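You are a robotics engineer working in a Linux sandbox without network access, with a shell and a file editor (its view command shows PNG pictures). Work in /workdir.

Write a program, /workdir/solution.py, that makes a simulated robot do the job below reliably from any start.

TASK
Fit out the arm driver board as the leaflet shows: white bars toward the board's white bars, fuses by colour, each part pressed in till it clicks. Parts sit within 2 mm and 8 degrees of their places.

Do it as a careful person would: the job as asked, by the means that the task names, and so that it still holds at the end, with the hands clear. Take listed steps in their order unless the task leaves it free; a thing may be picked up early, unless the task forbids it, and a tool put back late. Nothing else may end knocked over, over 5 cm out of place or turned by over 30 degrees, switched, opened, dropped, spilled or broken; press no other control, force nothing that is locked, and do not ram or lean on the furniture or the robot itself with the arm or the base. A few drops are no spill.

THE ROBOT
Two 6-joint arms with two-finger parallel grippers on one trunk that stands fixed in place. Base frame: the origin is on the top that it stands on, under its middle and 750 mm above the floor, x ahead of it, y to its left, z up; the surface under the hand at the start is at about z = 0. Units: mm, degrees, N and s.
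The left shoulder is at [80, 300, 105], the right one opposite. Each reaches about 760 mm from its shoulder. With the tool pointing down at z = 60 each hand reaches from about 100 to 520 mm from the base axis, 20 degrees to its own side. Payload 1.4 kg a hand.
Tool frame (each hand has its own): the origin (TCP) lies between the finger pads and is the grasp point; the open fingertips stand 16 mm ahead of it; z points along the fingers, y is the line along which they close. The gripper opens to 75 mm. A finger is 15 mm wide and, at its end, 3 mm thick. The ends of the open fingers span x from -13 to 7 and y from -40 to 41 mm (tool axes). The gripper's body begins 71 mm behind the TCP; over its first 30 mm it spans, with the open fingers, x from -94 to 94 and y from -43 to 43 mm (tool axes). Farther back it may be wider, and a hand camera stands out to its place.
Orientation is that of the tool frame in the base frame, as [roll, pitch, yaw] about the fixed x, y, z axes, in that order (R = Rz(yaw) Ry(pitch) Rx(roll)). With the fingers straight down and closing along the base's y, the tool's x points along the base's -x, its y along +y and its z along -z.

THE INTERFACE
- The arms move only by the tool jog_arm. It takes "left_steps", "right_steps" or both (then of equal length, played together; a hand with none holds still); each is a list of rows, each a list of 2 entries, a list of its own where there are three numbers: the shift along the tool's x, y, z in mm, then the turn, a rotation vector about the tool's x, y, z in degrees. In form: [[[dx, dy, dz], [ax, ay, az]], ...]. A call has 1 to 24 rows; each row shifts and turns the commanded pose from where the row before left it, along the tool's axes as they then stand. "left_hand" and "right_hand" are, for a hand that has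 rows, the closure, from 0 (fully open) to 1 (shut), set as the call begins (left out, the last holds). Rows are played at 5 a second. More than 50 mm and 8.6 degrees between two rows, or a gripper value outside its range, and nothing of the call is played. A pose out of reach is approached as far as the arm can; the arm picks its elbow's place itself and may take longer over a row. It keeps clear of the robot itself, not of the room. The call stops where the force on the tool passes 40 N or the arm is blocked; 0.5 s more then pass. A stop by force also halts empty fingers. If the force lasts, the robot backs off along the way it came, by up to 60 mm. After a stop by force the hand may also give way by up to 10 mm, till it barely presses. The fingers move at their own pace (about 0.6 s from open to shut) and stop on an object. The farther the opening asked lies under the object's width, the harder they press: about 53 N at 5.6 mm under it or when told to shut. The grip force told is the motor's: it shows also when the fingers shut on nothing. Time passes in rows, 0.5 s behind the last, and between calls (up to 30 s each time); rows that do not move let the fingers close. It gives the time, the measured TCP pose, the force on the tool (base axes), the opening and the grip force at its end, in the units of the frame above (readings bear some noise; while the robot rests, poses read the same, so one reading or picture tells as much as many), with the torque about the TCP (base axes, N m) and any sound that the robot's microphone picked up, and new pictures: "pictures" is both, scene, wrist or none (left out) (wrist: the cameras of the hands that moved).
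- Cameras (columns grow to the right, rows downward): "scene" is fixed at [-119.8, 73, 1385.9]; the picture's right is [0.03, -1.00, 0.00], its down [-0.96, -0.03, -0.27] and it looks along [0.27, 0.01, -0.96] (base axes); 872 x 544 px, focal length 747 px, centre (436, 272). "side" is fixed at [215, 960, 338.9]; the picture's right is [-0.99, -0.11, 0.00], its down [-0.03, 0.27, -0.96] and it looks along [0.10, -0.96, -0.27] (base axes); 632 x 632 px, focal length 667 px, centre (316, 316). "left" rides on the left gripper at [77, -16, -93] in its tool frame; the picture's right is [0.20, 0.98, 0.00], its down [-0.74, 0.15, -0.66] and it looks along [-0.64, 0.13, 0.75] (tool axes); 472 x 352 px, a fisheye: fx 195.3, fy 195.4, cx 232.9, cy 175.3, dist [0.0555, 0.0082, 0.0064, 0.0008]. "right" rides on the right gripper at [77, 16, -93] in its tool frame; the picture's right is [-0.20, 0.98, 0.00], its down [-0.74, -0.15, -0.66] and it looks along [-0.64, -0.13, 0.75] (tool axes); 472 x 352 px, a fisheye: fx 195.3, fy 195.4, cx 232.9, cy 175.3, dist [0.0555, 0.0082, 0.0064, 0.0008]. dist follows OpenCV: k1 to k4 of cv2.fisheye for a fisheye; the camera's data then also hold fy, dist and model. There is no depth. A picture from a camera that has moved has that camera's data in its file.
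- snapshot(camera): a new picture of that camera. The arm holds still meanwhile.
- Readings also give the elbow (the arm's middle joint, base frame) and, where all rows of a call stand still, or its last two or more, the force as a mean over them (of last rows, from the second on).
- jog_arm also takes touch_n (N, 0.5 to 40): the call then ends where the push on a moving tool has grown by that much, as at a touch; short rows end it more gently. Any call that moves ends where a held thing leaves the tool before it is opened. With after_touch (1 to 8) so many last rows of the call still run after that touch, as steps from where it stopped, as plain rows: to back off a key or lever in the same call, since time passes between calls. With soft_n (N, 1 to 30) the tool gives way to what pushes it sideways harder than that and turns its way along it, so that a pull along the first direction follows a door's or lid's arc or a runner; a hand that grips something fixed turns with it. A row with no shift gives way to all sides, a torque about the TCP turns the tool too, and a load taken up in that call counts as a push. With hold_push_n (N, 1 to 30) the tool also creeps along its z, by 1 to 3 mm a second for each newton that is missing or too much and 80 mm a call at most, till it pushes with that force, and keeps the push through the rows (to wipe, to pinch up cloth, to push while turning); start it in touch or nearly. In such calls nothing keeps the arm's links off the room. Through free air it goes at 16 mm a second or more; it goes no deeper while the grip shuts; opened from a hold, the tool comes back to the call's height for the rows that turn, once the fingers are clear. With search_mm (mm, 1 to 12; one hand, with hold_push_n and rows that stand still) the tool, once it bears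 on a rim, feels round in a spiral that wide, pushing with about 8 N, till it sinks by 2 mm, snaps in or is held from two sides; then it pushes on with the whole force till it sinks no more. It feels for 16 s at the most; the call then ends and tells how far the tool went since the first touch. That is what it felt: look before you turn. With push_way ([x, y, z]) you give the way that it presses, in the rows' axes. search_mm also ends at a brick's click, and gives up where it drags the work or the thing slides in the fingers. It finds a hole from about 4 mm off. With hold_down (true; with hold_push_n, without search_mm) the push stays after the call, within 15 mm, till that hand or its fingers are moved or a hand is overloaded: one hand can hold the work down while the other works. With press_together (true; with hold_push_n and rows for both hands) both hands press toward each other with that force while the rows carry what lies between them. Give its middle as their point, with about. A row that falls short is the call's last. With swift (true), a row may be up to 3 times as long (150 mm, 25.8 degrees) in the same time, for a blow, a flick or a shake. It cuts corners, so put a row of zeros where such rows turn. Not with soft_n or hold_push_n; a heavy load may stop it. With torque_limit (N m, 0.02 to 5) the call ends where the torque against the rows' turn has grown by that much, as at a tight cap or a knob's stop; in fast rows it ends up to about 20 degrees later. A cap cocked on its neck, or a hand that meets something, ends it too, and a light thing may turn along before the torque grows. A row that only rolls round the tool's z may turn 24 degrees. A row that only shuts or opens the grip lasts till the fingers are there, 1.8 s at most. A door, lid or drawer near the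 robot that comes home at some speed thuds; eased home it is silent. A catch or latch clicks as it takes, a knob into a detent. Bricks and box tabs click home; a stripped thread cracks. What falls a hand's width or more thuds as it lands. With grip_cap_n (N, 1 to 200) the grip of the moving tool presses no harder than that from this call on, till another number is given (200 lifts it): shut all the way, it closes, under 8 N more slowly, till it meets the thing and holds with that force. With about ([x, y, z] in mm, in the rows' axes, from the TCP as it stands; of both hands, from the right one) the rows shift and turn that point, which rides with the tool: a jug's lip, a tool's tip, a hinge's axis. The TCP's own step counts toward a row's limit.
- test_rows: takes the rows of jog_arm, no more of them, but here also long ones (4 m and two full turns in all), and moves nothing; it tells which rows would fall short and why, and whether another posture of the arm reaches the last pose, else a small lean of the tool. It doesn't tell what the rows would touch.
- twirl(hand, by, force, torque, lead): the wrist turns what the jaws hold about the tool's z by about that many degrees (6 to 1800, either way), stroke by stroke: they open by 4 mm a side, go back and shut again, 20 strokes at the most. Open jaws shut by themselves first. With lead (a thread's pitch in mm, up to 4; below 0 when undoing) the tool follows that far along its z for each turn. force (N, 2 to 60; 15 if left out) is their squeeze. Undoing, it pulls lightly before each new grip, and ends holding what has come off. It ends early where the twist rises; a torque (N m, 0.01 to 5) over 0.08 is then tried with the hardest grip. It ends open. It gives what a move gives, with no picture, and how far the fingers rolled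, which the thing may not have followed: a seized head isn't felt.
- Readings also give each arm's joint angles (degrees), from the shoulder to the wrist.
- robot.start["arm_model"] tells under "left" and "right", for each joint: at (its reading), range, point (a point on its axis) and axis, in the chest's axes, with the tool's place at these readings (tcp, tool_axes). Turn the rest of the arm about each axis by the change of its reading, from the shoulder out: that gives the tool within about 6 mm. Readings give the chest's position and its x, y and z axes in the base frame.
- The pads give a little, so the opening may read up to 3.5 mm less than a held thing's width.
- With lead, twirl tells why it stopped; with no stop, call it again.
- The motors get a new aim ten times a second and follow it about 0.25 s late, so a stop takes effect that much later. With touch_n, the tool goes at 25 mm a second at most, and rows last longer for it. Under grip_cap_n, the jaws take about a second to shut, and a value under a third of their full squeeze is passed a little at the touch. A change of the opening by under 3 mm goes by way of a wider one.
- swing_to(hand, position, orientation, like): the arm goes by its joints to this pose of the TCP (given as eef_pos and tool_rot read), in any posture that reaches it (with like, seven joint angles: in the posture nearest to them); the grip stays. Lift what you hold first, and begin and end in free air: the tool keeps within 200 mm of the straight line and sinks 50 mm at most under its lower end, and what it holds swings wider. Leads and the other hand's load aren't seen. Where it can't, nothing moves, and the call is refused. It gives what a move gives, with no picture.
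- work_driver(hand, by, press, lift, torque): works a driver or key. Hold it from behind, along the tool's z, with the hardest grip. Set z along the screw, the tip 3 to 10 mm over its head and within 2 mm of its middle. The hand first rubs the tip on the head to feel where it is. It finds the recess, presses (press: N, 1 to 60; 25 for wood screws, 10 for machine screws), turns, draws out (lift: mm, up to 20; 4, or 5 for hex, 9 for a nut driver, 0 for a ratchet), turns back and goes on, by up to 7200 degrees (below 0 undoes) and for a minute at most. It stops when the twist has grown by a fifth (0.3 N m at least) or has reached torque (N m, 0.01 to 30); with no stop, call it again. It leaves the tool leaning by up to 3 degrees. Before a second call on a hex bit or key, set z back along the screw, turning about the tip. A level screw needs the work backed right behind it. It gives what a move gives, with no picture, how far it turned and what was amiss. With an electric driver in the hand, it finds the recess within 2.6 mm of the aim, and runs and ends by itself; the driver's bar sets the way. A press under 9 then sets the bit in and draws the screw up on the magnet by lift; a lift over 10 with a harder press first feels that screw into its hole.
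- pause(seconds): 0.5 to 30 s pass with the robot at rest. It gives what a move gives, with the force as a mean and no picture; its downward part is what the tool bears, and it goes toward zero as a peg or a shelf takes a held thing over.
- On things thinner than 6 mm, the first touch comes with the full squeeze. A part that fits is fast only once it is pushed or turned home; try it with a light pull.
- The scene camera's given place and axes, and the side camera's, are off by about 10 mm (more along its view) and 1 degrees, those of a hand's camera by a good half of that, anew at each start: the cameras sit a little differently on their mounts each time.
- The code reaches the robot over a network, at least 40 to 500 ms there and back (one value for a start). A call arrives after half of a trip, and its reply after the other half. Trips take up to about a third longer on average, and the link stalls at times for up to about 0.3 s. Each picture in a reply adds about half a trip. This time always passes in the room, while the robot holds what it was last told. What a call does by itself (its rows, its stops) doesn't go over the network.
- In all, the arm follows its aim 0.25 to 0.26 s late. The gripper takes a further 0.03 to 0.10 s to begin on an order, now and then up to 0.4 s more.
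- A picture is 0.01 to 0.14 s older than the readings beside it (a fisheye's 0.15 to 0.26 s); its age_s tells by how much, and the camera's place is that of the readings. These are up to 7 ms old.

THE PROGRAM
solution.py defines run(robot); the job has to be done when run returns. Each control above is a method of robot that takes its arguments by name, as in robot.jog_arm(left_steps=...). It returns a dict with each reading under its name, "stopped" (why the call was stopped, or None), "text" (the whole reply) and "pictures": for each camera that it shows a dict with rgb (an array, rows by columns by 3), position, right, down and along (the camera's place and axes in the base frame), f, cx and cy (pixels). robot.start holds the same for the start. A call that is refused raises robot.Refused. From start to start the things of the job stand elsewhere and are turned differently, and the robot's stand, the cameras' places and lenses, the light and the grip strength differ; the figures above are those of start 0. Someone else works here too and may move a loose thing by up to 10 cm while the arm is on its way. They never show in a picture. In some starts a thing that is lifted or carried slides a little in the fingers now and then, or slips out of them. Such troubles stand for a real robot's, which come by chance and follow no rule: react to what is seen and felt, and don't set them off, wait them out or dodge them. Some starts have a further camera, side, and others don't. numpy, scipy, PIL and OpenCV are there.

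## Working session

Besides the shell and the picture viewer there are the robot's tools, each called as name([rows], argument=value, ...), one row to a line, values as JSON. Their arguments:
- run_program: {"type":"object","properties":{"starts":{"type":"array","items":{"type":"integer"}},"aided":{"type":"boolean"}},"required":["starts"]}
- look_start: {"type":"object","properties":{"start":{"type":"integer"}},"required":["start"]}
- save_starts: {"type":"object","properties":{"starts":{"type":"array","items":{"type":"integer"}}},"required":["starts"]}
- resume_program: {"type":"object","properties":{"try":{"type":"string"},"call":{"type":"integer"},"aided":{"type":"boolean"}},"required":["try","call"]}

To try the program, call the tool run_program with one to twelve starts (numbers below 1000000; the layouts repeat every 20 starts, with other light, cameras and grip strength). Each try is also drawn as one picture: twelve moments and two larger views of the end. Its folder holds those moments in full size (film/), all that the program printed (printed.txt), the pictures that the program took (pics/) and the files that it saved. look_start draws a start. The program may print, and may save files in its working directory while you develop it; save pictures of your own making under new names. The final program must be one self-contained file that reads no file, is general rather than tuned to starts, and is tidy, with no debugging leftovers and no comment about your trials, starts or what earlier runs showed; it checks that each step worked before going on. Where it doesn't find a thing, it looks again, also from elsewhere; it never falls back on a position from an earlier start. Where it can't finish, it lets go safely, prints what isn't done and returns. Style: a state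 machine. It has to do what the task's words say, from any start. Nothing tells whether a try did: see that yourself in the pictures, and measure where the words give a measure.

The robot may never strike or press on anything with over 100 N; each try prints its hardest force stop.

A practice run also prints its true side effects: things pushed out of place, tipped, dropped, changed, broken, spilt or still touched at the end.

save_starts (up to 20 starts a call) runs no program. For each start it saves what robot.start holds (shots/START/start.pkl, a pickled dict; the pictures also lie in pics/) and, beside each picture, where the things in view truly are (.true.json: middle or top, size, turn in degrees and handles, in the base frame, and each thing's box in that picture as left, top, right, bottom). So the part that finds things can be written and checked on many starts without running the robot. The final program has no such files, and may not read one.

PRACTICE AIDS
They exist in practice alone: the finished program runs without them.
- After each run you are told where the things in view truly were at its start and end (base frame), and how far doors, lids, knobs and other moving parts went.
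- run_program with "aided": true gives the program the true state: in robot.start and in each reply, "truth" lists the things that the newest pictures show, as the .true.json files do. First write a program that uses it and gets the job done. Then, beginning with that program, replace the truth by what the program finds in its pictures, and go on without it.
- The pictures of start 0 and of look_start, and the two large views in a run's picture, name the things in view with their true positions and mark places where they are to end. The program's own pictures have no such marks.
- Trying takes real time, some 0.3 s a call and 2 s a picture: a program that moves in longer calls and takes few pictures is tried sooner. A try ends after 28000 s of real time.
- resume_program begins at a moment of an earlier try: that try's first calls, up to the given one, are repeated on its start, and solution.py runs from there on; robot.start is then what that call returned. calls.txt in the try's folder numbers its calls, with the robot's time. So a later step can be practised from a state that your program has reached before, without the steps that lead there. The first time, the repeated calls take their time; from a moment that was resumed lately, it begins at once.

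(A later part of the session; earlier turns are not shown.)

View /workdir/tmp/a.png

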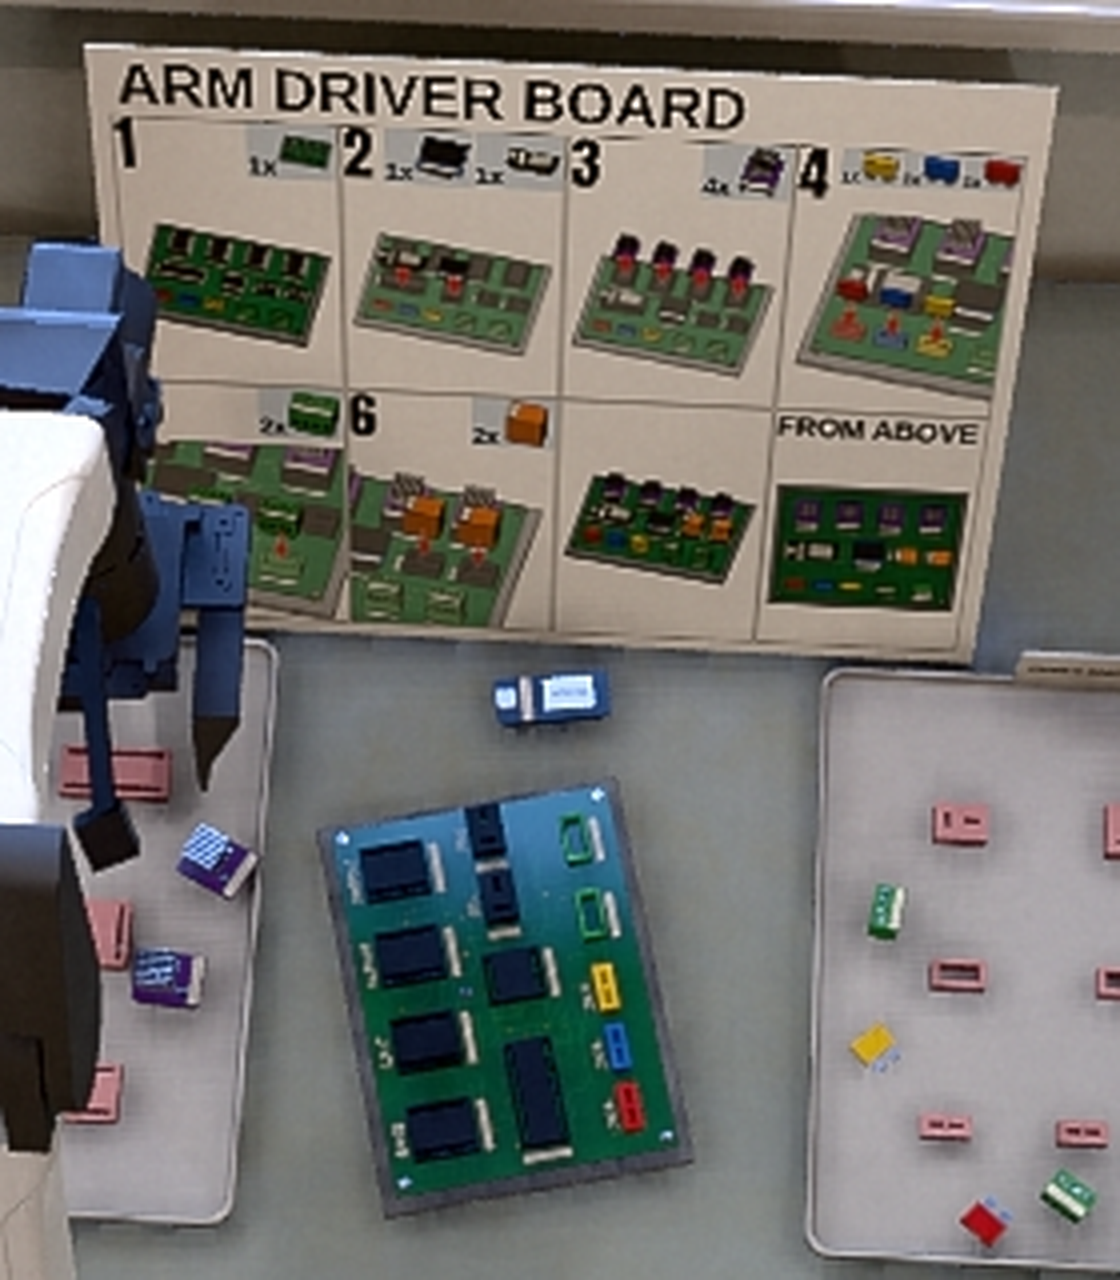

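View /workdir/tmp/sc0.png

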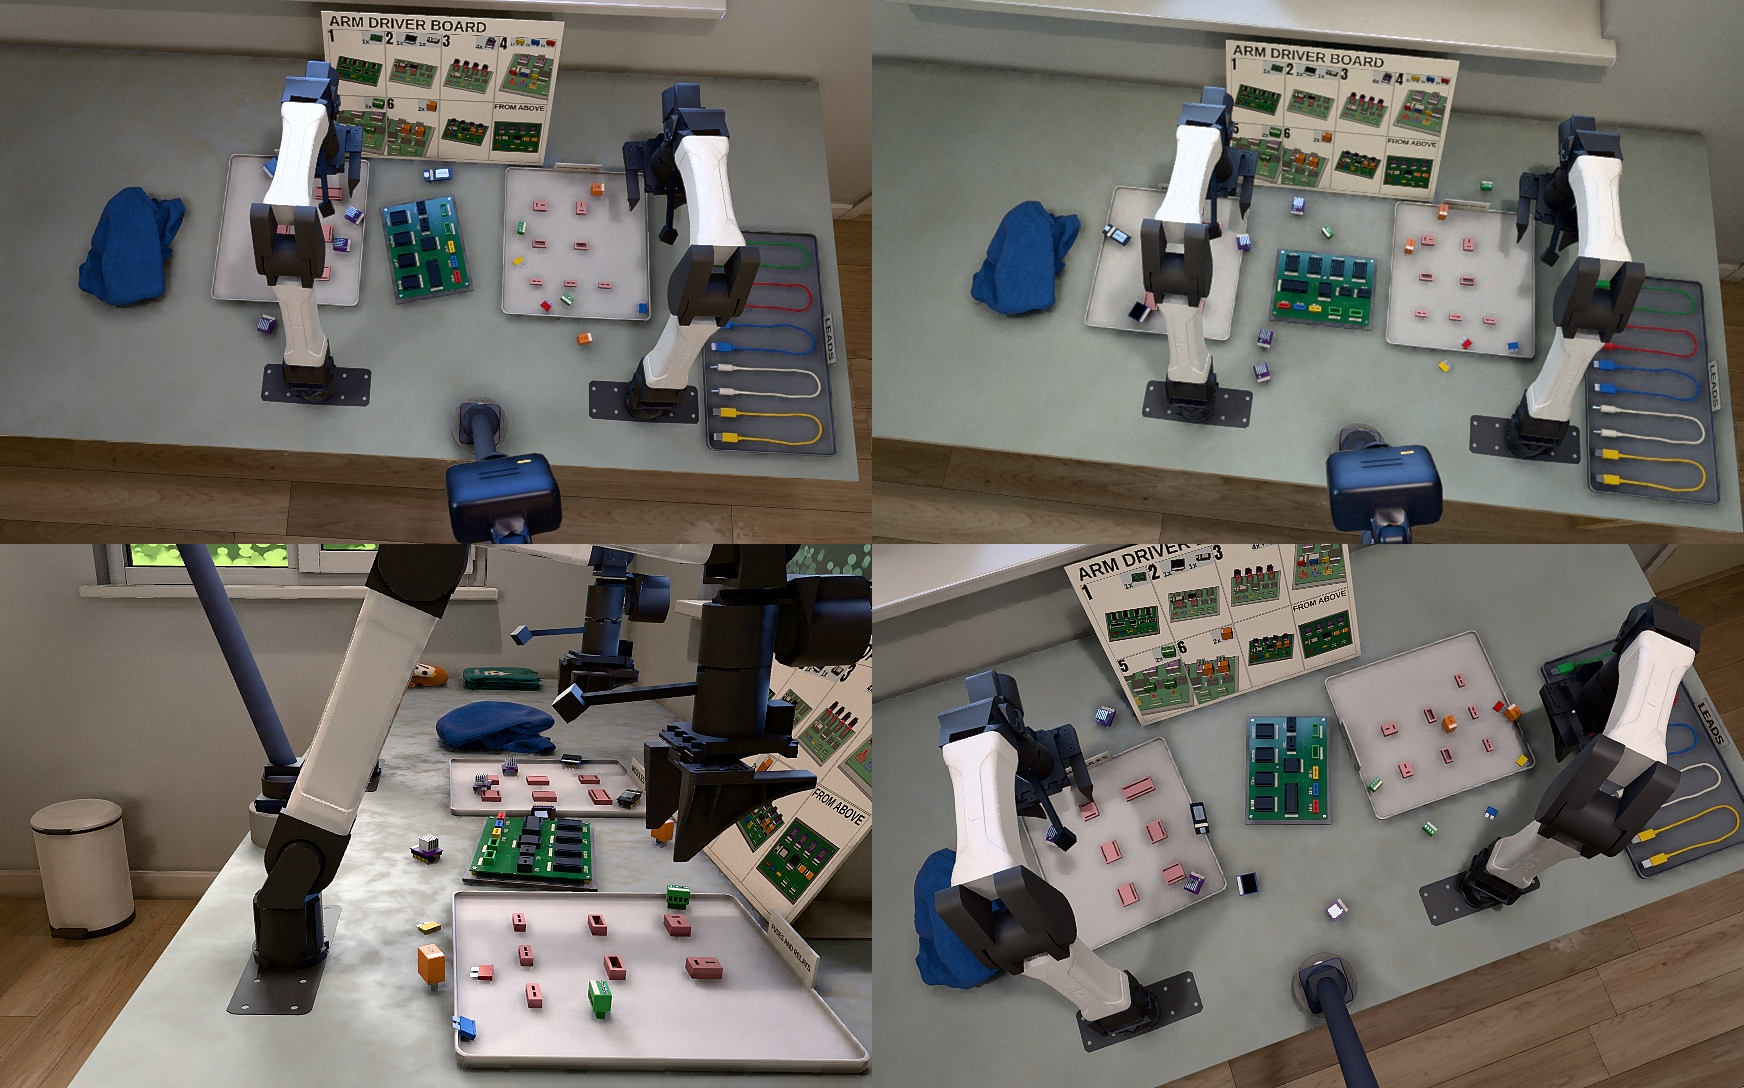

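View /workdir/tmp/sc4.png

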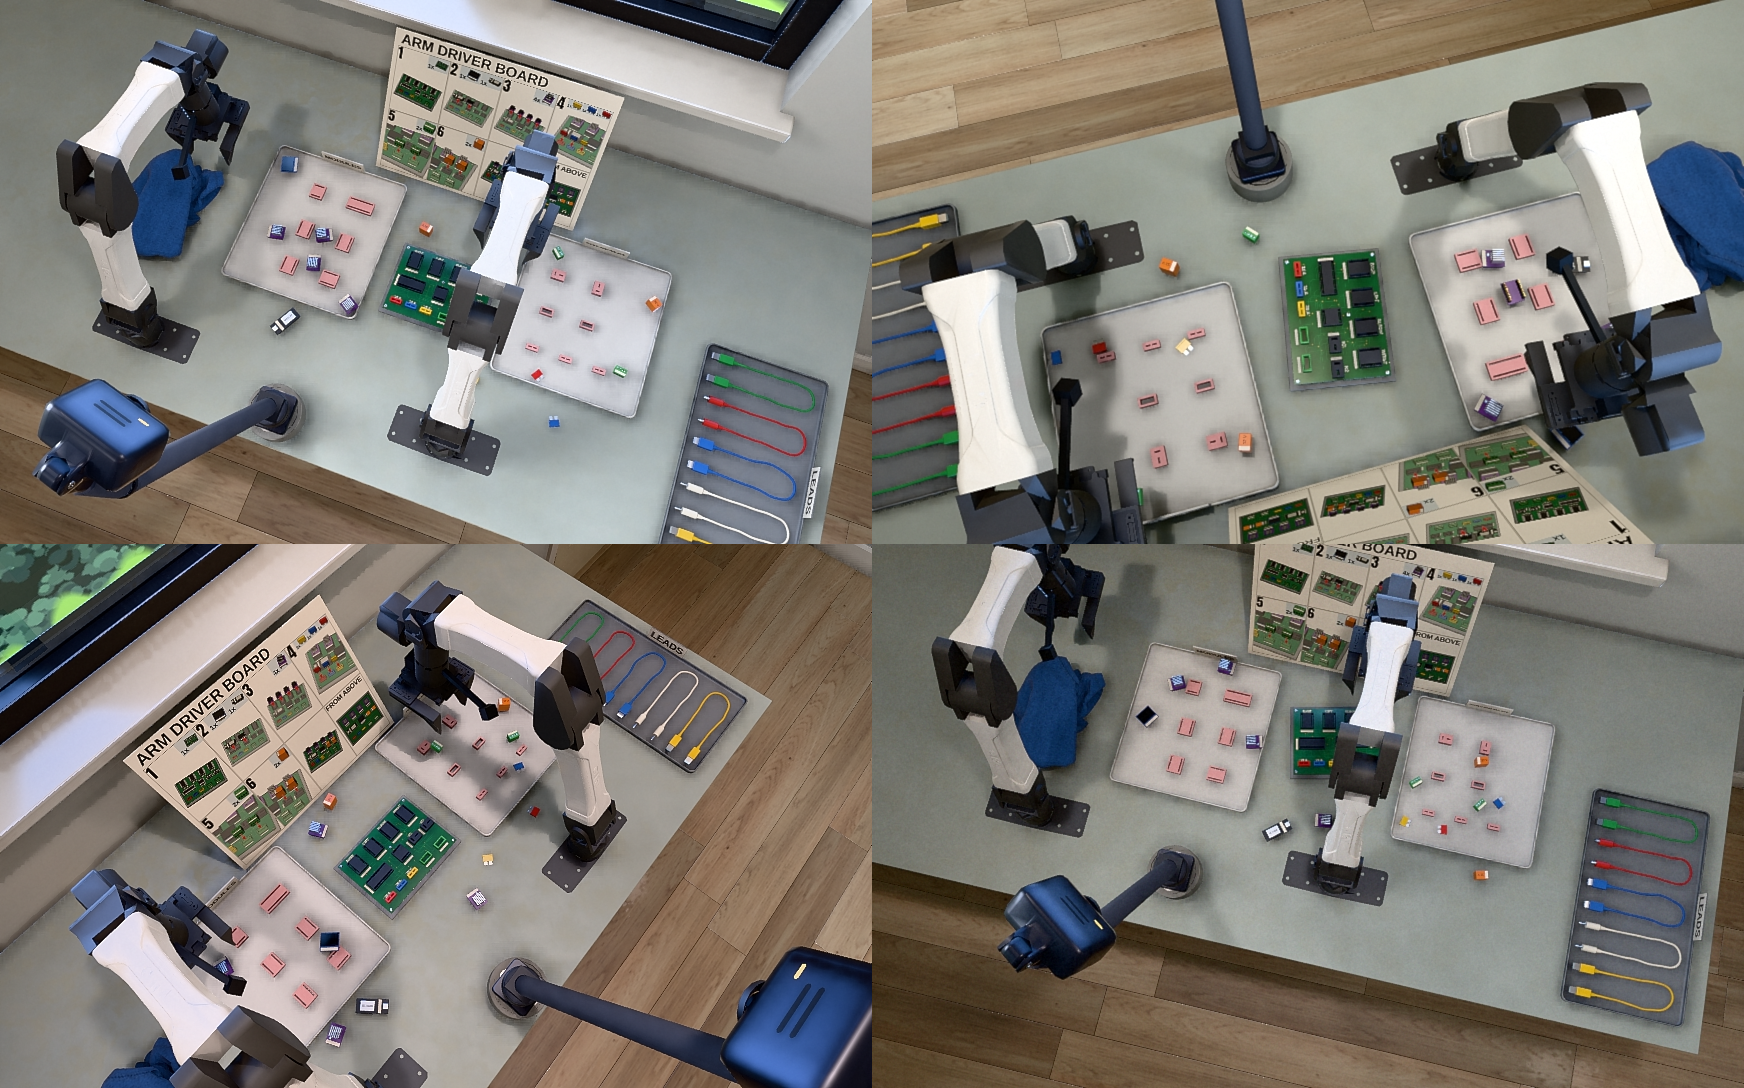

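View /workdir/tmp/sc8.png

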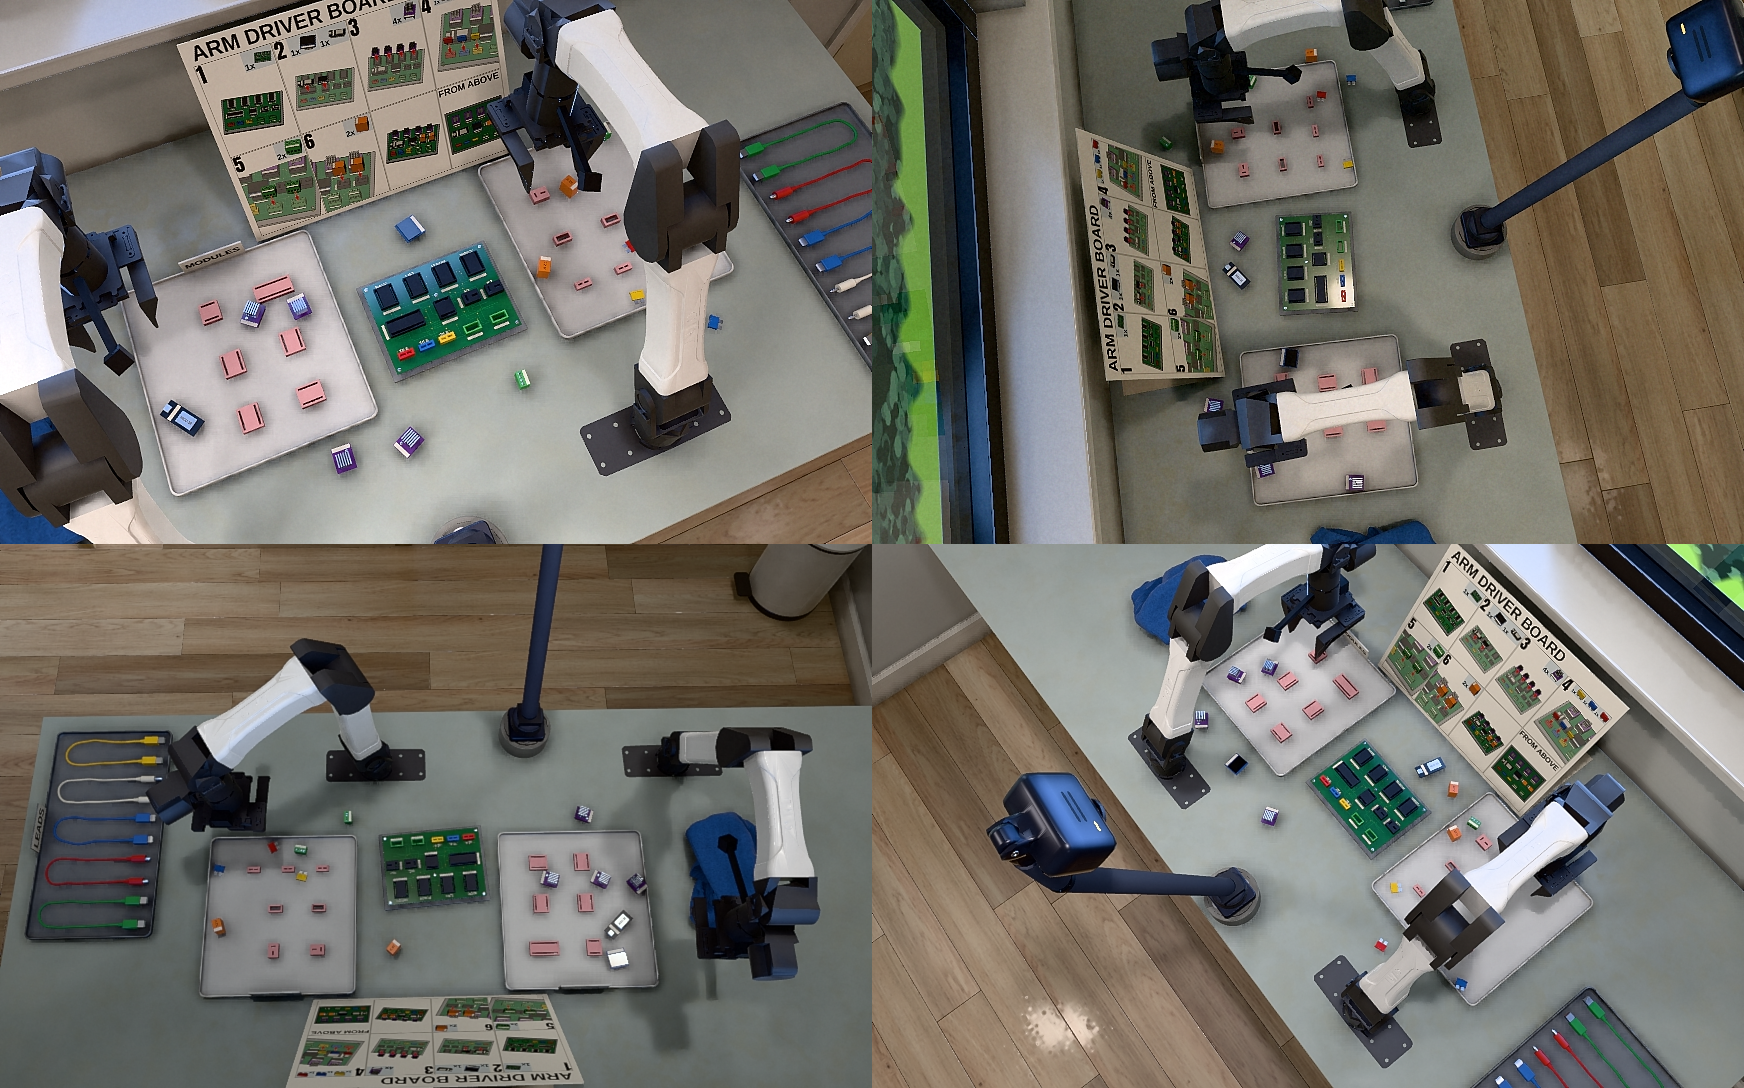

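View /workdir/tmp/sc12.png

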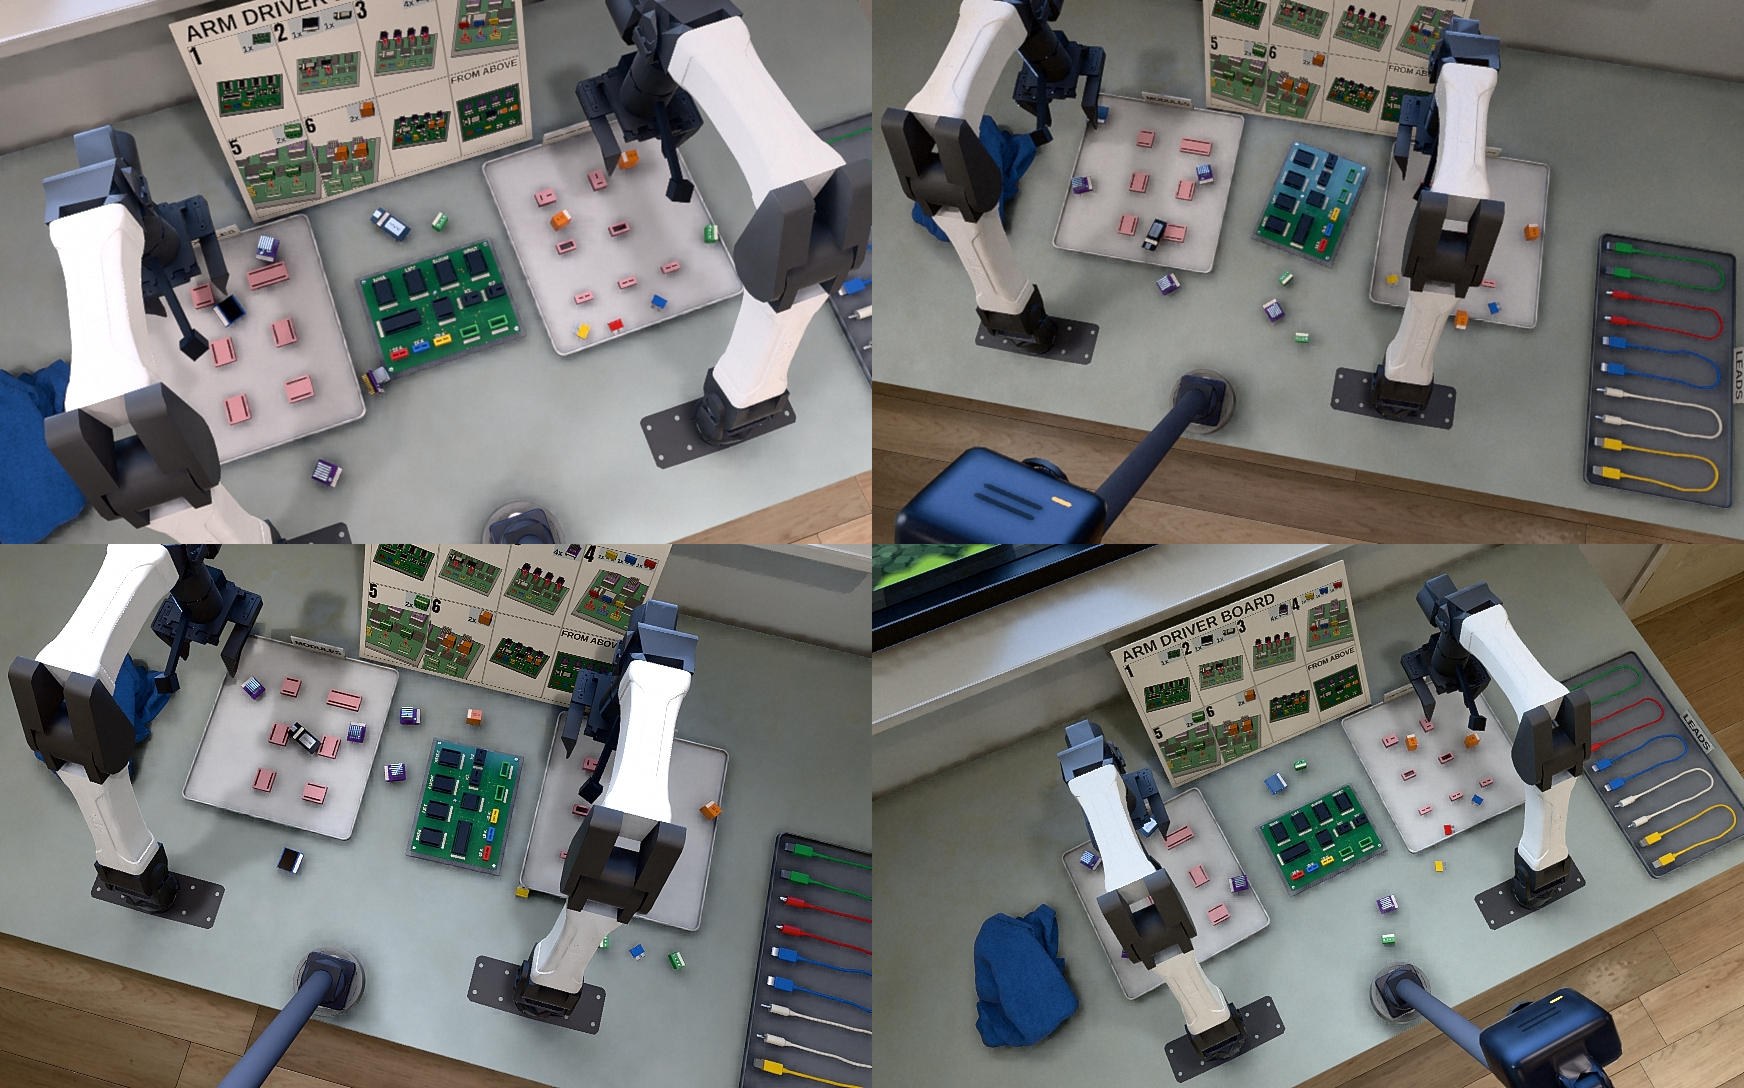

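View /workdir/tmp/sc16.png

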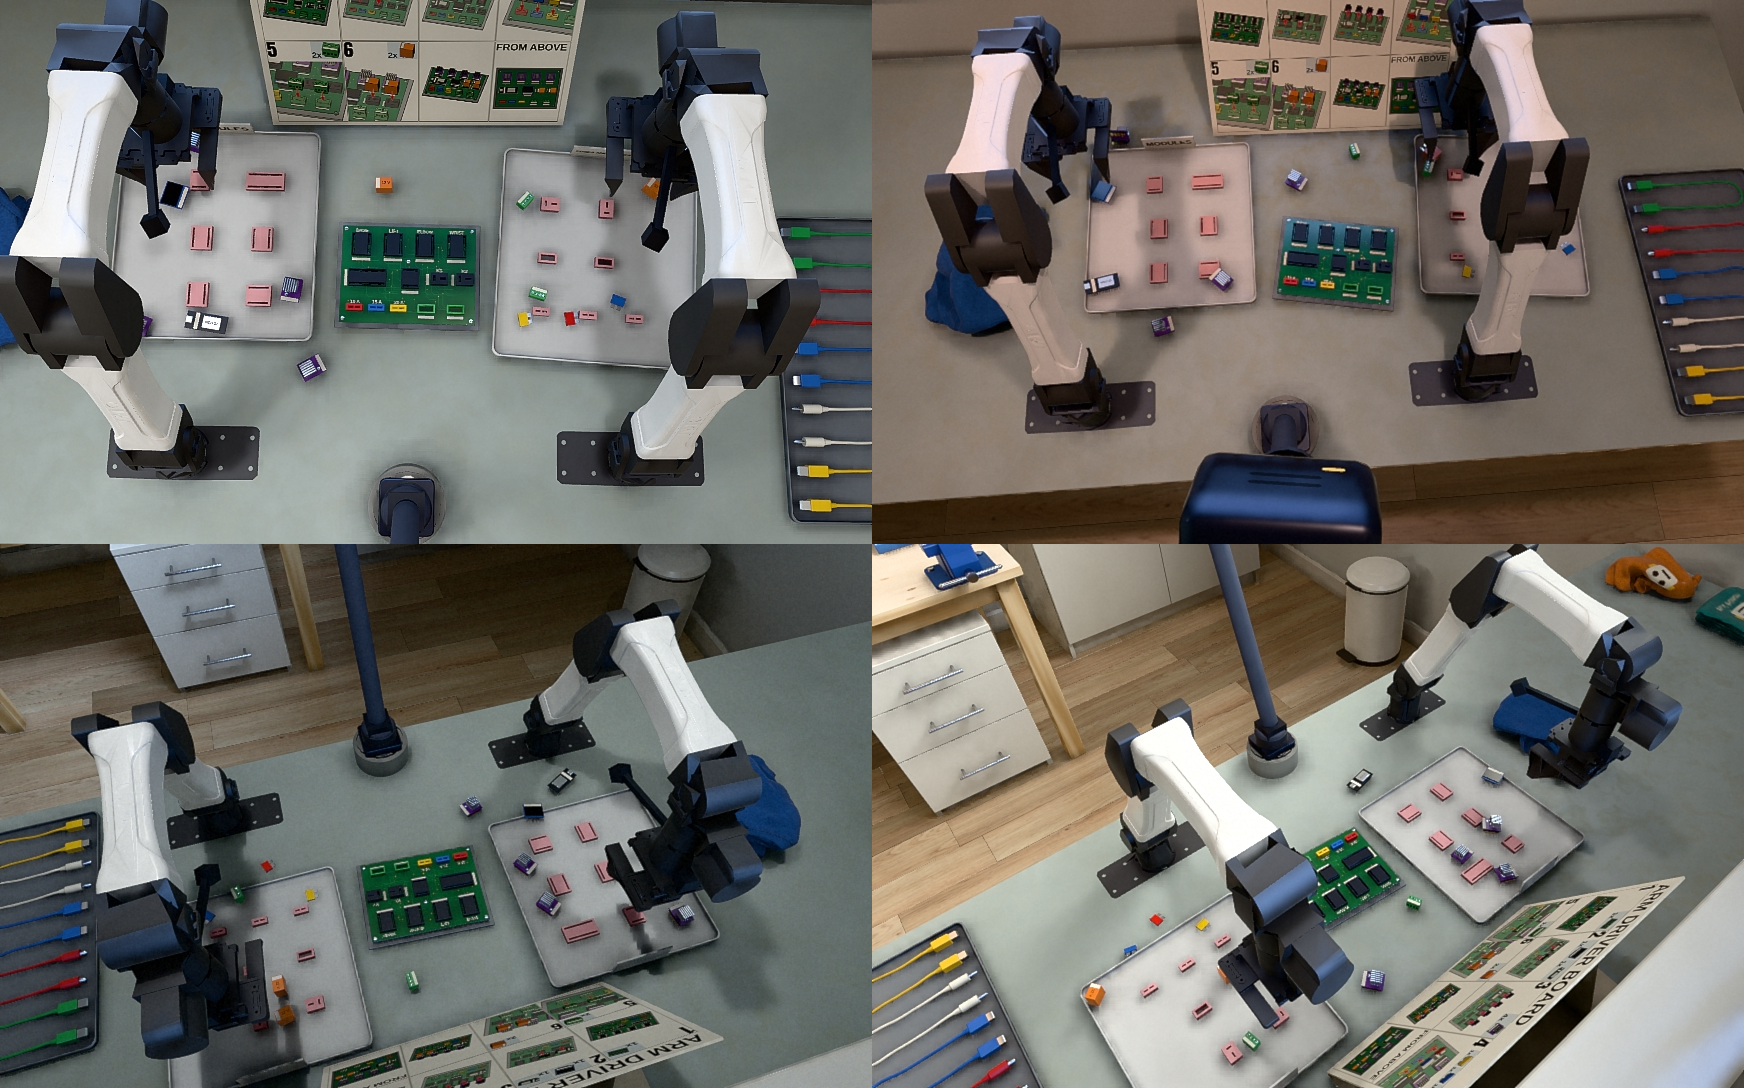

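```bash
cd /workdir; cat > tmp/t.py <<'E'
import json,glob,pickle,numpy as np
short={'arm driver board':'BOARD','purple driver module':'drv','black processor module':'cpu','blue display module':'dsp','orange relay':'rel','green terminal plug':'plg','red fuse':'Rf','blue fuse':'Bf','yellow fuse':'Yf','modules tray':'TM','fuses and relays tray':'TF'}
for s in range(20):
    seen={}
    for f in glob.glob(f'shots/{s}/pics/*.true.json'):
        for t in json.load(open(f))['things']:
            seen[(t['name'],tuple(t['centre']))]=t
    d=pickle.load(open(f'shots/{s}/start.pkl','rb'))
    p=d['pictures']['scene']
    print(s,len(seen),'cam',p['position'].round().tolist(),p['f'],p['rgb'].shape[:2],[ (c,q['rgb'].shape[:2],q['f']) for c,q in d['pictures'].items() if c!='scene'])
    print('   ',' '.join(f"{short.get(k[0],k[0])}({k[1][0]:.0f},{k[1][1]:.0f},{k[1][2]:.0f} y{t['yaw']:.0f}"+(f" t{t['tilt']}" if t['tilt'] else '')+')' for k,t in sorted(seen.items())))
E
python3 tmp/t.py
```

```text
0 16 cam [-120.0, 73.0, 1386.0] 747.3 (544, 872) [('right', (352, 472), 195.3), ('left', (352, 472), 195.3), ('side', (632, 632), 667.0)]
    BOARD(333,114,13 y14) cpu(486,98,8 y-82) dsp(480,425,12 y-136) Bf(235,-298,6 y-1 t87) TF(360,-175,21 y-90) plg(242,-157,16 y-126) plg(379,-69,16 y-9) TM(360,375,21 y-90) rel(167,-188,17 y105) rel(464,-214,21 y90) drv(167,403,14 y77) drv(329,274,18 y-4) drv(389,256,19 y-28 t5) drv(536,371,14 y12) Rf(232,-121,6 y-131 t87) Yf(314,-67,6 y132 t87)
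1 16 cam [-178.0, 71.0, 1372.0] 747.3 (544, 872) [('right', (352, 472), 195.3), ('left', (352, 472), 195.3), ('side', (632, 632), 721.0)]
    BOARD(308,91,13 y-90) cpu(372,510,13 y-116 t2) dsp(219,436,12 y-21) Bf(229,-276,6 y-76 t87) TF(360,-175,21 y-90) plg(423,96,12 y-137) plg(561,-216,12 y91) TM(333,399,21 y-90) rel(406,-68,21 y-11) rel(487,-129,21 y-5) drv(129,189,14 y-67) drv(194,191,14 y-97) drv(386,259,16 y107 t11) drv(474,160,14 y-93) Rf(229,-186,6 y-43 t87) Yf(181,-150,2 y-128 t87)
2 16 cam [206.0, -916.0, 356.0] 747.3 (544, 872) [('right', (352, 472), 195.3), ('left', (352, 472), 195.3), ('side', (632, 632), 719.5)]
    BOARD(313,-55,13 y-100) cpu(476,144,12 y-119) dsp(422,348,13 y-17 t4) Bf(217,-427,11 y90 t116) TF(360,-325,21 y-90) plg(326,-397,16 y-90) plg(444,-206,16 y-13) TM(360,225,21 y-90) rel(191,-355,17 y115) rel(480,-14,17 y120) drv(180,-68,14 y-137) drv(260,193,19 y169 t6) drv(311,299,18 y-180) drv(337,58,12 y-91 t106) Rf(235,-342,6 y83 t87) Yf(185,-250,2 y38 t87)
3 16 cam [42.0, 14.0, 1058.0] 610.8 (544, 872) [('right', (352, 472), 195.3), ('left', (352, 472), 195.3), ('side', (632, 632), 868.2)]
    BOARD(366,-63,13 y-19) cpu(332,112,11 y-5 t24) dsp(197,68,8 y173) Bf(173,-369,2 y43 t87) blue plug(212,-599,9 y-180 t90) plg(181,-255,12 y28) plg(285,-195,16 y-64) TM(338,253,21 y-85) rel(325,-468,21 y-163) rel(343,-355,21 y2) drv(106,-58,14 y18) drv(228,151,18 y48) drv(383,353,18 y-127) drv(568,214,14 y55) Rf(347,-460,6 y-59 t87) Yf(239,-458,6 y118 t87)
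4 16 cam [-92.0, -319.0, 1387.0] 747.3 (544, 872) [('right', (352, 472), 195.3), ('left', (352, 472), 195.3), ('side', (632, 632), 612.8)]Traceback (most recent call last):
  File "/workdir/tmp/t.py", line 11, in <module>
    print('   ',' '.join(f"{short.get(k[0],k[0])}({k[1][0]:.0f},{k[1][1]:.0f},{k[1][2]:.0f} y{t['yaw']:.0f}"+(f" t{t['tilt']}" if t['tilt'] else '')+')' for k,t in sorted(seen.items())))
                ~~~~~~~~^^^^^^^^^^^^^^^^^^^^^^^^^^^^^^^^^^^^^^^^^^^^^^^^^^^^^^^^^^^^^^^^^^^^^^^^^^^^^^^^^^^^^^^^^^^^^^^^^^^^^^^^^^^^^^^^^^^^^^^^^^^^^^^^^^^^^^^^^^^^^^^^^^^^^^^^^^^^^^^^^
  File "/workdir/tmp/t.py", line 11, in <genexpr>
    print('   ',' '.join(f"{short.get(k[0],k[0])}({k[1][0]:.0f},{k[1][1]:.0f},{k[1][2]:.0f} y{t['yaw']:.0f}"+(f" t{t['tilt']}" if t['tilt'] else '')+')' for k,t in sorted(seen.items())))
                                                                                              ~^^^^^^^
KeyError: 'yaw'
```

```bash
cd /workdir; sed -i "s/t\['yaw'\]:.0f/t.get('yaw',999):.0f/; s/if t\['tilt'\]/if t.get('tilt')/" tmp/t.py; sed -i "s/,\[ (c,q.*c!='scene'\])/,list(d['pictures']))/" tmp/t.py; python3 tmp/t.py | tail -32; grep -h -o '{"name": "[^}]*}' shots/*/pics/*.true.json | grep -v yaw | sort -u | head
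```

```text
4 16 cam [-92.0, -319.0, 1387.0] 747.3 (544, 872) ['scene', 'right', 'left', 'side']
    BOARD(320,-200,13 y-90) cpu(165,57,8 y-29) dsp(470,178,12 y17) Bf(159,-479,2 y-66 t87) blue t-shirt(311,372,28 y999) TF(360,-475,21 y-90) plg(285,-566,16 y-98) plg(470,-391,16 y-135) rel(429,-132,17 y80) rel(431,-591,21 y-127) drv(236,-44,19 y148 t6) drv(291,50,18 y106) drv(325,144,18 y-168) drv(351,53,18 y28) Rf(229,-427,6 y147 t87) Yf(180,-315,2 y82 t87)
5 16 cam [499.0, -55.0, 1021.0] 720.3 (544, 872) ['scene', 'right', 'left', 'side']
    BOARD(254,49,13 y-10) cpu(269,401,12 y-104) dsp(493,309,8 y24) Bf(208,-352,6 y-180 t87) TF(310,-225,21 y-90) plg(102,-39,12 y-138) plg(424,-272,16 y-8) TM(310,325,21 y-90) rel(122,-165,17 y-124) rel(394,-117,21 y163) drv(231,295,18 y-16) drv(287,304,18 y90 t180) drv(379,420,18 y10) drv(434,216,18 y-46) Rf(206,-288,6 y91 t87) Yf(241,-170,6 y-55 t87)
6 16 cam [63.0, 152.0, 1030.0] 560.6 (544, 872) ['scene', 'right', 'left', 'side']
    BOARD(320,-50,13 y-90) cpu(171,182,8 y39) dsp(301,152,13 y-138 t4) Bf(255,-346,6 y61 t87) TF(360,-325,21 y-90) plg(306,-388,16 y67) plg(410,-268,17 y6 t10) TM(360,225,21 y-90) rel(365,-432,21 y-136) rel(487,-41,17 y-75) drv(152,-80,14 y76) drv(187,256,14 y-156) drv(412,305,18 y74) drv(468,14,14 y-63) Rf(177,-291,2 y-81 t87) Yf(184,-154,2 y45 t87)
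7 16 cam [-114.0, -271.0, 1449.0] 747.3 (544, 872) ['scene', 'right', 'left', 'side']
    BOARD(328,-250,13 y-77) cpu(125,-169,8 y131) dsp(291,136,12 y-32) Bf(277,-583,6 y-132 t87) blue t-shirt(261,322,28 y999) driver board leaflet(567,-236,133 y-90) plg(261,-544,16 y-36) plg(277,-413,16 y-46) rel(125,-570,17 y104) rel(345,-530,21 y-74) drv(164,-253,14 y-171) drv(287,-84,19 y15 t5) drv(372,97,18 y-153) drv(427,7,18 y-2) Rf(200,-483,6 y10 t87) Yf(199,-411,6 y167 t87)
8 16 cam [-22.0, 68.0, 1001.0] 747.3 (544, 872) ['scene', 'right', 'left', 'side']
    BOARD(320,-98,13 y-90) cpu(304,276,12 y-144) dsp(451,-104,8 y14) Bf(153,-449,2 y139 t87) TF(360,-375,21 y-90) plg(181,-158,12 y-5) plg(490,-444,16 y-1) TM(360,175,21 y-90) rel(315,-254,21 y149) rel(419,-347,21 y19) drv(162,14,14 y-155) drv(175,99,14 y87) drv(395,85,18 y94) drv(407,149,18 y-129) Rf(304,-393,6 y6 t87) Yf(229,-364,6 y81 t87)
9 16 cam [372.0, 350.0, 1381.0] 729.8 (544, 872) ['scene', 'right', 'left', 'side']
    BOARD(318,4,13 y-96) cpu(474,7,8 y125) dsp(397,180,12 y74) Bf(184,-367,2 y-7 t87) TF(360,-275,21 y-90) plg(388,-388,16 y-122) plg(576,-285,12 y-48) TM(345,300,21 y-92) rel(258,-425,17 y-6) rel(474,-256,21 y164) drv(315,420,18 y79) drv(459,-61,14 y134) drv(472,371,18 y97) drv(549,245,14 y71) Rf(252,-339,6 y-17 t87) Yf(223,-188,6 y-178 t87)
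10 16 cam [667.0, -221.0, 1381.0] 747.3 (544, 872) ['scene', 'right', 'left', 'side']
    BOARD(276,-189,13 y-85) cpu(396,151,12 y134) dsp(458,142,12 y-80) Bf(275,-596,6 y-102 t87) blue t-shirt(311,372,28 y999) TF(360,-475,21 y-90) plg(176,-352,12 y-179) plg(241,-441,16 y-100) rel(386,-584,21 y-163) rel(431,-266,17 y-40) drv(177,108,14 y161) drv(307,30,18 y-18) drv(309,126,18 y-28) drv(319,194,19 y126 t5) Rf(230,-494,6 y27 t87) Yf(288,-439,6 y76 t87)
11 16 cam [-55.0, -348.0, 1349.0] 747.3 (544, 872) ['scene', 'right', 'left', 'side']
    BOARD(320,0,13 y-90) cpu(451,-29,8 y-14) dsp(162,211,8 y-171) Bf(223,-373,10 y118 t110) TF(360,-275,21 y-90) plg(437,-167,16 y-76) plg(494,-302,16 y111) TM(360,275,21 y-90) rel(393,-160,21 y-103) rel(451,-92,17 y-137) drv(148,84,14 y124) drv(163,330,14 y-37) drv(277,366,18 y26) drv(341,339,18 y120) Rf(160,-233,2 y-71 t87) Yf(247,-169,6 y-124 t87)
12 16 cam [82.0, 90.0, 1011.0] 747.3 (544, 872) ['scene', 'right', 'left', 'side']
    BOARD(320,0,13 y-90) cpu(454,28,8 y-145) dsp(402,272,12 y-161) Bf(230,-285,6 y43 t87) TF(355,-265,21 y-89) plg(297,-390,16 y-23) plg(434,-38,12 y129) TM(360,275,21 y-90) rel(380,-197,21 y103) rel(436,-321,21 y-95) drv(157,206,14 y-40) drv(249,109,14 y-81 t78) drv(283,370,18 y169) drv(471,201,18 y-120) Rf(217,-219,6 y-86 t87) Yf(229,-172,6 y-44 t87)
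13 16 cam [-32.0, -170.0, 1074.0] 652.0 (544, 872) ['scene', 'right', 'left', 'side']
    BOARD(369,-111,13 y-12) cpu(260,143,13 y-12 t6) dsp(465,297,12 y-90) Bf(237,-446,6 y-153 t87) TF(360,-375,21 y-90) plg(129,-136,12 y95) plg(224,-92,12 y-36) TM(360,175,21 y-90) rel(206,-389,19 y0 t35) rel(373,-489,21 y-165) drv(167,-82,14 y131) drv(180,101,14 y42) drv(328,289,18 y25) drv(384,82,18 y-66) Rf(299,-409,6 y93 t87) Yf(252,-271,6 y113 t87)
14 16 cam [27.0, -151.0, 1070.0] 693.1 (544, 872) ['scene', 'right', 'left', 'side']
    BOARD(315,-126,13 y2) cpu(354,152,13 y-117 t6) dsp(158,114,8 y-5) Bf(159,-435,2 y134 t87) TF(360,-375,21 y-90) plg(161,-488,12 y37) plg(162,-376,12 y-165) TM(360,175,21 y-90) rel(399,-496,21 y-128) rel(456,-104,17 y-84) drv(336,-4,14 y-160) drv(385,74,18 y96) drv(416,260,18 y149) drv(435,-1,14 y14) Rf(279,-390,6 y-179 t87) Yf(205,-244,8 y-90 t131)
15 16 cam [-58.0, 194.0, 1340.0] 747.3 (544, 872) ['scene', 'right', 'left', 'side']
    BOARD(310,-1,13 y-89) cpu(467,268,12 y114) dsp(442,31,8 y7) Bf(251,-295,6 y31 t87) TF(360,-275,21 y-90) plg(91,-26,12 y71) plg(455,-26,12 y-99) TM(344,296,21 y-86) rel(357,-341,21 y88) rel(403,-235,21 y169) drv(147,-53,14 y-5) drv(263,388,18 y-30) drv(293,172,19 y167 t4) drv(447,396,18 y-54) Rf(223,-223,6 y162 t87) Yf(169,-175,2 y159 t87)
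16 16 cam [126.0, -15.0, 1029.0] 747.3 (544, 872) ['scene', 'right', 'left', 'side']
    BOARD(304,5,13 y-90) cpu(233,278,12 y-99) dsp(411,335,12 y-15) Bf(272,-287,6 y69 t87) TF(336,-260,21 y-93) plg(280,-174,16 y74) plg(413,-157,16 y139) TM(360,275,21 y-90) rel(430,42,17 y-88) rel(433,-338,21 y-130) drv(175,133,14 y30) drv(230,371,18 y159) drv(280,165,18 y-99) drv(488,308,18 y-17) Rf(249,-223,6 y9 t87) Yf(247,-159,6 y-169 t87)
17 16 cam [-107.0, -18.0, 1040.0] 653.9 (544, 872) ['scene', 'right', 'left', 'side']
    BOARD(272,-102,13 y-100) cpu(257,286,13 y-78 t3) dsp(424,288,12 y-25) Bf(271,-494,6 y-61 t87) TF(344,-387,21 y-95) plg(430,-275,16 y-23) plg(476,-150,12 y14) TM(360,175,21 y-90) rel(441,-459,21 y156) rel(467,-285,12 y-50 t90) drv(179,187,14 y15) drv(251,91,19 y136 t5) drv(426,-44,14 y-33) drv(538,265,12 y-7 t106) Rf(230,-370,6 y-119 t87) Yf(239,-320,6 y158 t87)
18 16 cam [736.0, -100.0, 900.0] 612.9 (544, 872) ['scene', 'right', 'left', 'side']
    BOARD(303,-5,13 y-95) cpu(159,298,8 y-62) dsp(208,222,10 y-105 t10) Bf(243,-345,6 y-135 t87) TF(360,-275,21 y-90) plg(224,-291,16 y15) plg(439,-61,12 y-178) TM(360,275,21 y-90) rel(394,-248,21 y0) rel(439,-247,21 y101) drv(166,121,14 y16) drv(304,170,18 y123) drv(382,179,18 y125) drv(458,371,18 y-84) Rf(175,-239,2 y22 t87) Yf(252,-178,6 y2 t87)
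19 16 cam [727.0, -465.0, 864.0] 612.4 (544, 872) ['scene', 'right', 'left', 'side']
    BOARD(295,-92,13 y-95) cpu(155,93,8 y102) dsp(309,295,12 y-162) Bf(201,-421,7 y-104 t122) TF(360,-375,21 y-90) plg(416,-20,12 y26) plg(437,-356,16 y13) TM(360,175,21 y-90) rel(242,-496,21 y-52) rel(332,-328,21 y0) drv(387,201,19 y-45 t5) drv(398,113,18 y-174) drv(471,141,18 y157) drv(473,-161,14 y-51) Rf(173,-359,2 y15 t87) Yf(234,-308,6 y-76 t87)
{"name": "blue t-shirt", "centre": [261.0, 322.0, 28.0], "corners": [[156.0, 264.0, 17.0], [357.0, 248.0, 15.0], [356.0, 351.0, 43.0], [176.0, 422.0, 4.0]], "top_z": 79.0, "own_corners": [[202.0, 270.0, 2.0], [240.0, 358.0, 1.0], [319.0, 258.0, 1.0], [277.0, 275.0, 37.0]], "lies_open": 0.22, "neck": [285.0, 285.0, 29.0], "box": [141, 112, 234, 224]}
{"name": "blue t-shirt", "centre": [261.0, 322.0, 28.0], "corners": [[156.0, 264.0, 17.0], [357.0, 248.0, 15.0], [356.0, 351.0, 43.0], [176.0, 422.0, 4.0]], "top_z": 79.0, "own_corners": [[202.0, 270.0, 2.0], [240.0, 358.0, 1.0], [319.0, 258.0, 1.0], [277.0, 275.0, 37.0]], "lies_open": 0.22, "neck": [285.0, 285.0, 29.0], "box": [183, -68, 468, 125]}
{"name": "blue t-shirt", "centre": [261.0, 322.0, 28.0], "corners": [[156.0, 264.0, 17.0], [357.0, 248.0, 15.0], [356.0, 351.0, 43.0], [176.0, 422.0, 4.0]], "top_z": 79.0, "own_corners": [[202.0, 270.0, 2.0], [240.0, 358.0, 1.0], [319.0, 258.0, 1.0], [277.0, 275.0, 37.0]], "lies_open": 0.22, "neck": [285.0, 285.0, 29.0], "box": [322, 251, 381, 290]}
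{"name": "blue t-shirt", "centre": [261.0, 322.0, 28.0], "corners": [[156.0, 264.0, 17.0], [357.0, 248.0, 15.0], [356.0, 351.0, 43.0], [176.0, 422.0, 4.0]], "top_z": 79.0, "own_corners": [[202.0, 270.0, 2.0], [240.0, 358.0, 1.0], [319.0, 258.0, 1.0], [277.0, 275.0, 37.0]], "lies_open": 0.22, "neck": [285.0, 285.0, 29.0]}
{"name": "blue t-shirt", "centre": [311.0, 372.0, 28.0], "corners": [[206.0, 314.0, 17.0], [407.0, 298.0, 15.0], [406.0, 401.0, 43.0], [226.0, 472.0, 4.0]], "top_z": 79.0, "own_corners": [[252.0, 320.0, 2.0], [290.0, 408.0, 1.0], [369.0, 308.0, 1.0], [327.0, 325.0, 37.0]], "lies_open": 0.22, "neck": [335.0, 335.0, 29.0], "box": [102, 246, 214, 291]}
{"name": "blue t-shirt", "centre": [311.0, 372.0, 28.0], "corners": [[206.0, 314.0, 17.0], [407.0, 298.0, 15.0], [406.0, 401.0, 43.0], [226.0, 472.0, 4.0]], "top_z": 79.0, "own_corners": [[252.0, 320.0, 2.0], [290.0, 408.0, 1.0], [369.0, 308.0, 1.0], [327.0, 325.0, 37.0]], "lies_open": 0.22, "neck": [335.0, 335.0, 29.0], "box": [131, 149, 224, 258]}
{"name": "blue t-shirt", "centre": [311.0, 372.0, 28.0], "corners": [[206.0, 314.0, 17.0], [407.0, 298.0, 15.0], [406.0, 401.0, 43.0], [226.0, 472.0, 4.0]], "top_z": 79.0, "own_corners": [[252.0, 320.0, 2.0], [290.0, 408.0, 1.0], [369.0, 308.0, 1.0], [327.0, 325.0, 37.0]], "lies_open": 0.22, "neck": [335.0, 335.0, 29.0], "box": [222, -69, 464, 158]}
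{"name": "blue t-shirt", "centre": [311.0, 372.0, 28.0], "corners": [[206.0, 314.0, 17.0], [407.0, 298.0, 15.0], [406.0, 401.0, 43.0], [226.0, 472.0, 4.0]], "top_z": 79.0, "own_corners": [[252.0, 320.0, 2.0], [290.0, 408.0, 1.0], [369.0, 308.0, 1.0], [327.0, 325.0, 37.0]], "lies_open": 0.22, "neck": [335.0, 335.0, 29.0], "box": [231, -69, 477, 165]}
{"name": "blue t-shirt", "centre": [311.0, 372.0, 28.0], "corners": [[206.0, 314.0, 17.0], [407.0, 298.0, 15.0], [406.0, 401.0, 43.0], [226.0, 472.0, 4.0]], "top_z": 79.0, "own_corners": [[252.0, 320.0, 2.0], [290.0, 408.0, 1.0], [369.0, 308.0, 1.0], [327.0, 325.0, 37.0]], "lies_open": 0.22, "neck": [335.0, 335.0, 29.0], "box": [27, 503, 245, 632]}
{"name": "blue t-shirt", "centre": [311.0, 372.0, 28.0], "corners": [[206.0, 314.0, 17.0], [407.0, 298.0, 15.0], [406.0, 401.0, 43.0], [226.0, 472.0, 4.0]], "top_z": 79.0, "own_corners": [[252.0, 320.0, 2.0], [290.0, 408.0, 1.0], [369.0, 308.0, 1.0], [327.0, 325.0, 37.0]], "lies_open": 0.22, "neck": [335.0, 335.0, 29.0], "box": [685, 268, 757, 384]}
```

look_start(start=2)

```text
time_s: 0.0
left_eef_pos: [398.1, 293.7, 119.2]
left_tool_rot: [-179.4, -0.2, -179.8]
left_force: [0.3, -0.4, 0.9]
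left_wrist_torque: [-0.04, -0.02, 0.01]
left_finger_gap: 74.9
left_gripper_force: 0.1
left_joint angles: [0.7, 24.9, 0.0, 75.5, 79.8, 89.4, 0.9]
left_elbow: [190.8, 298.1, 345.1]
right_eef_pos: [397.7, -294.3, 124.9]
right_tool_rot: [179.4, -0.5, 179.7]
right_force: [0.4, 0.6, -0.3]
right_wrist_torque: [0.03, -0.02, 0.02]
right_finger_gap: 74.9
right_gripper_force: 0.1
right_joint angles: [0.5, 25.3, 0.0, 73.7, 81.5, 89.4, 0.8]
right_elbow: [193.0, -299.1, 343.9]
chest position: [0.1, 0.1, 105.0]
chest axes: [[1.0, 0.0, 0.0], [0.0, 1.0, 0.0], [0.0, 0.0, 1.0]]
pictures: runs/002_start2/pics/000_scene.png, runs/002_start2/pics/000_right.png, runs/002_start2/pics/000_left.png, runs/002_start2/pics/000_side.png
```

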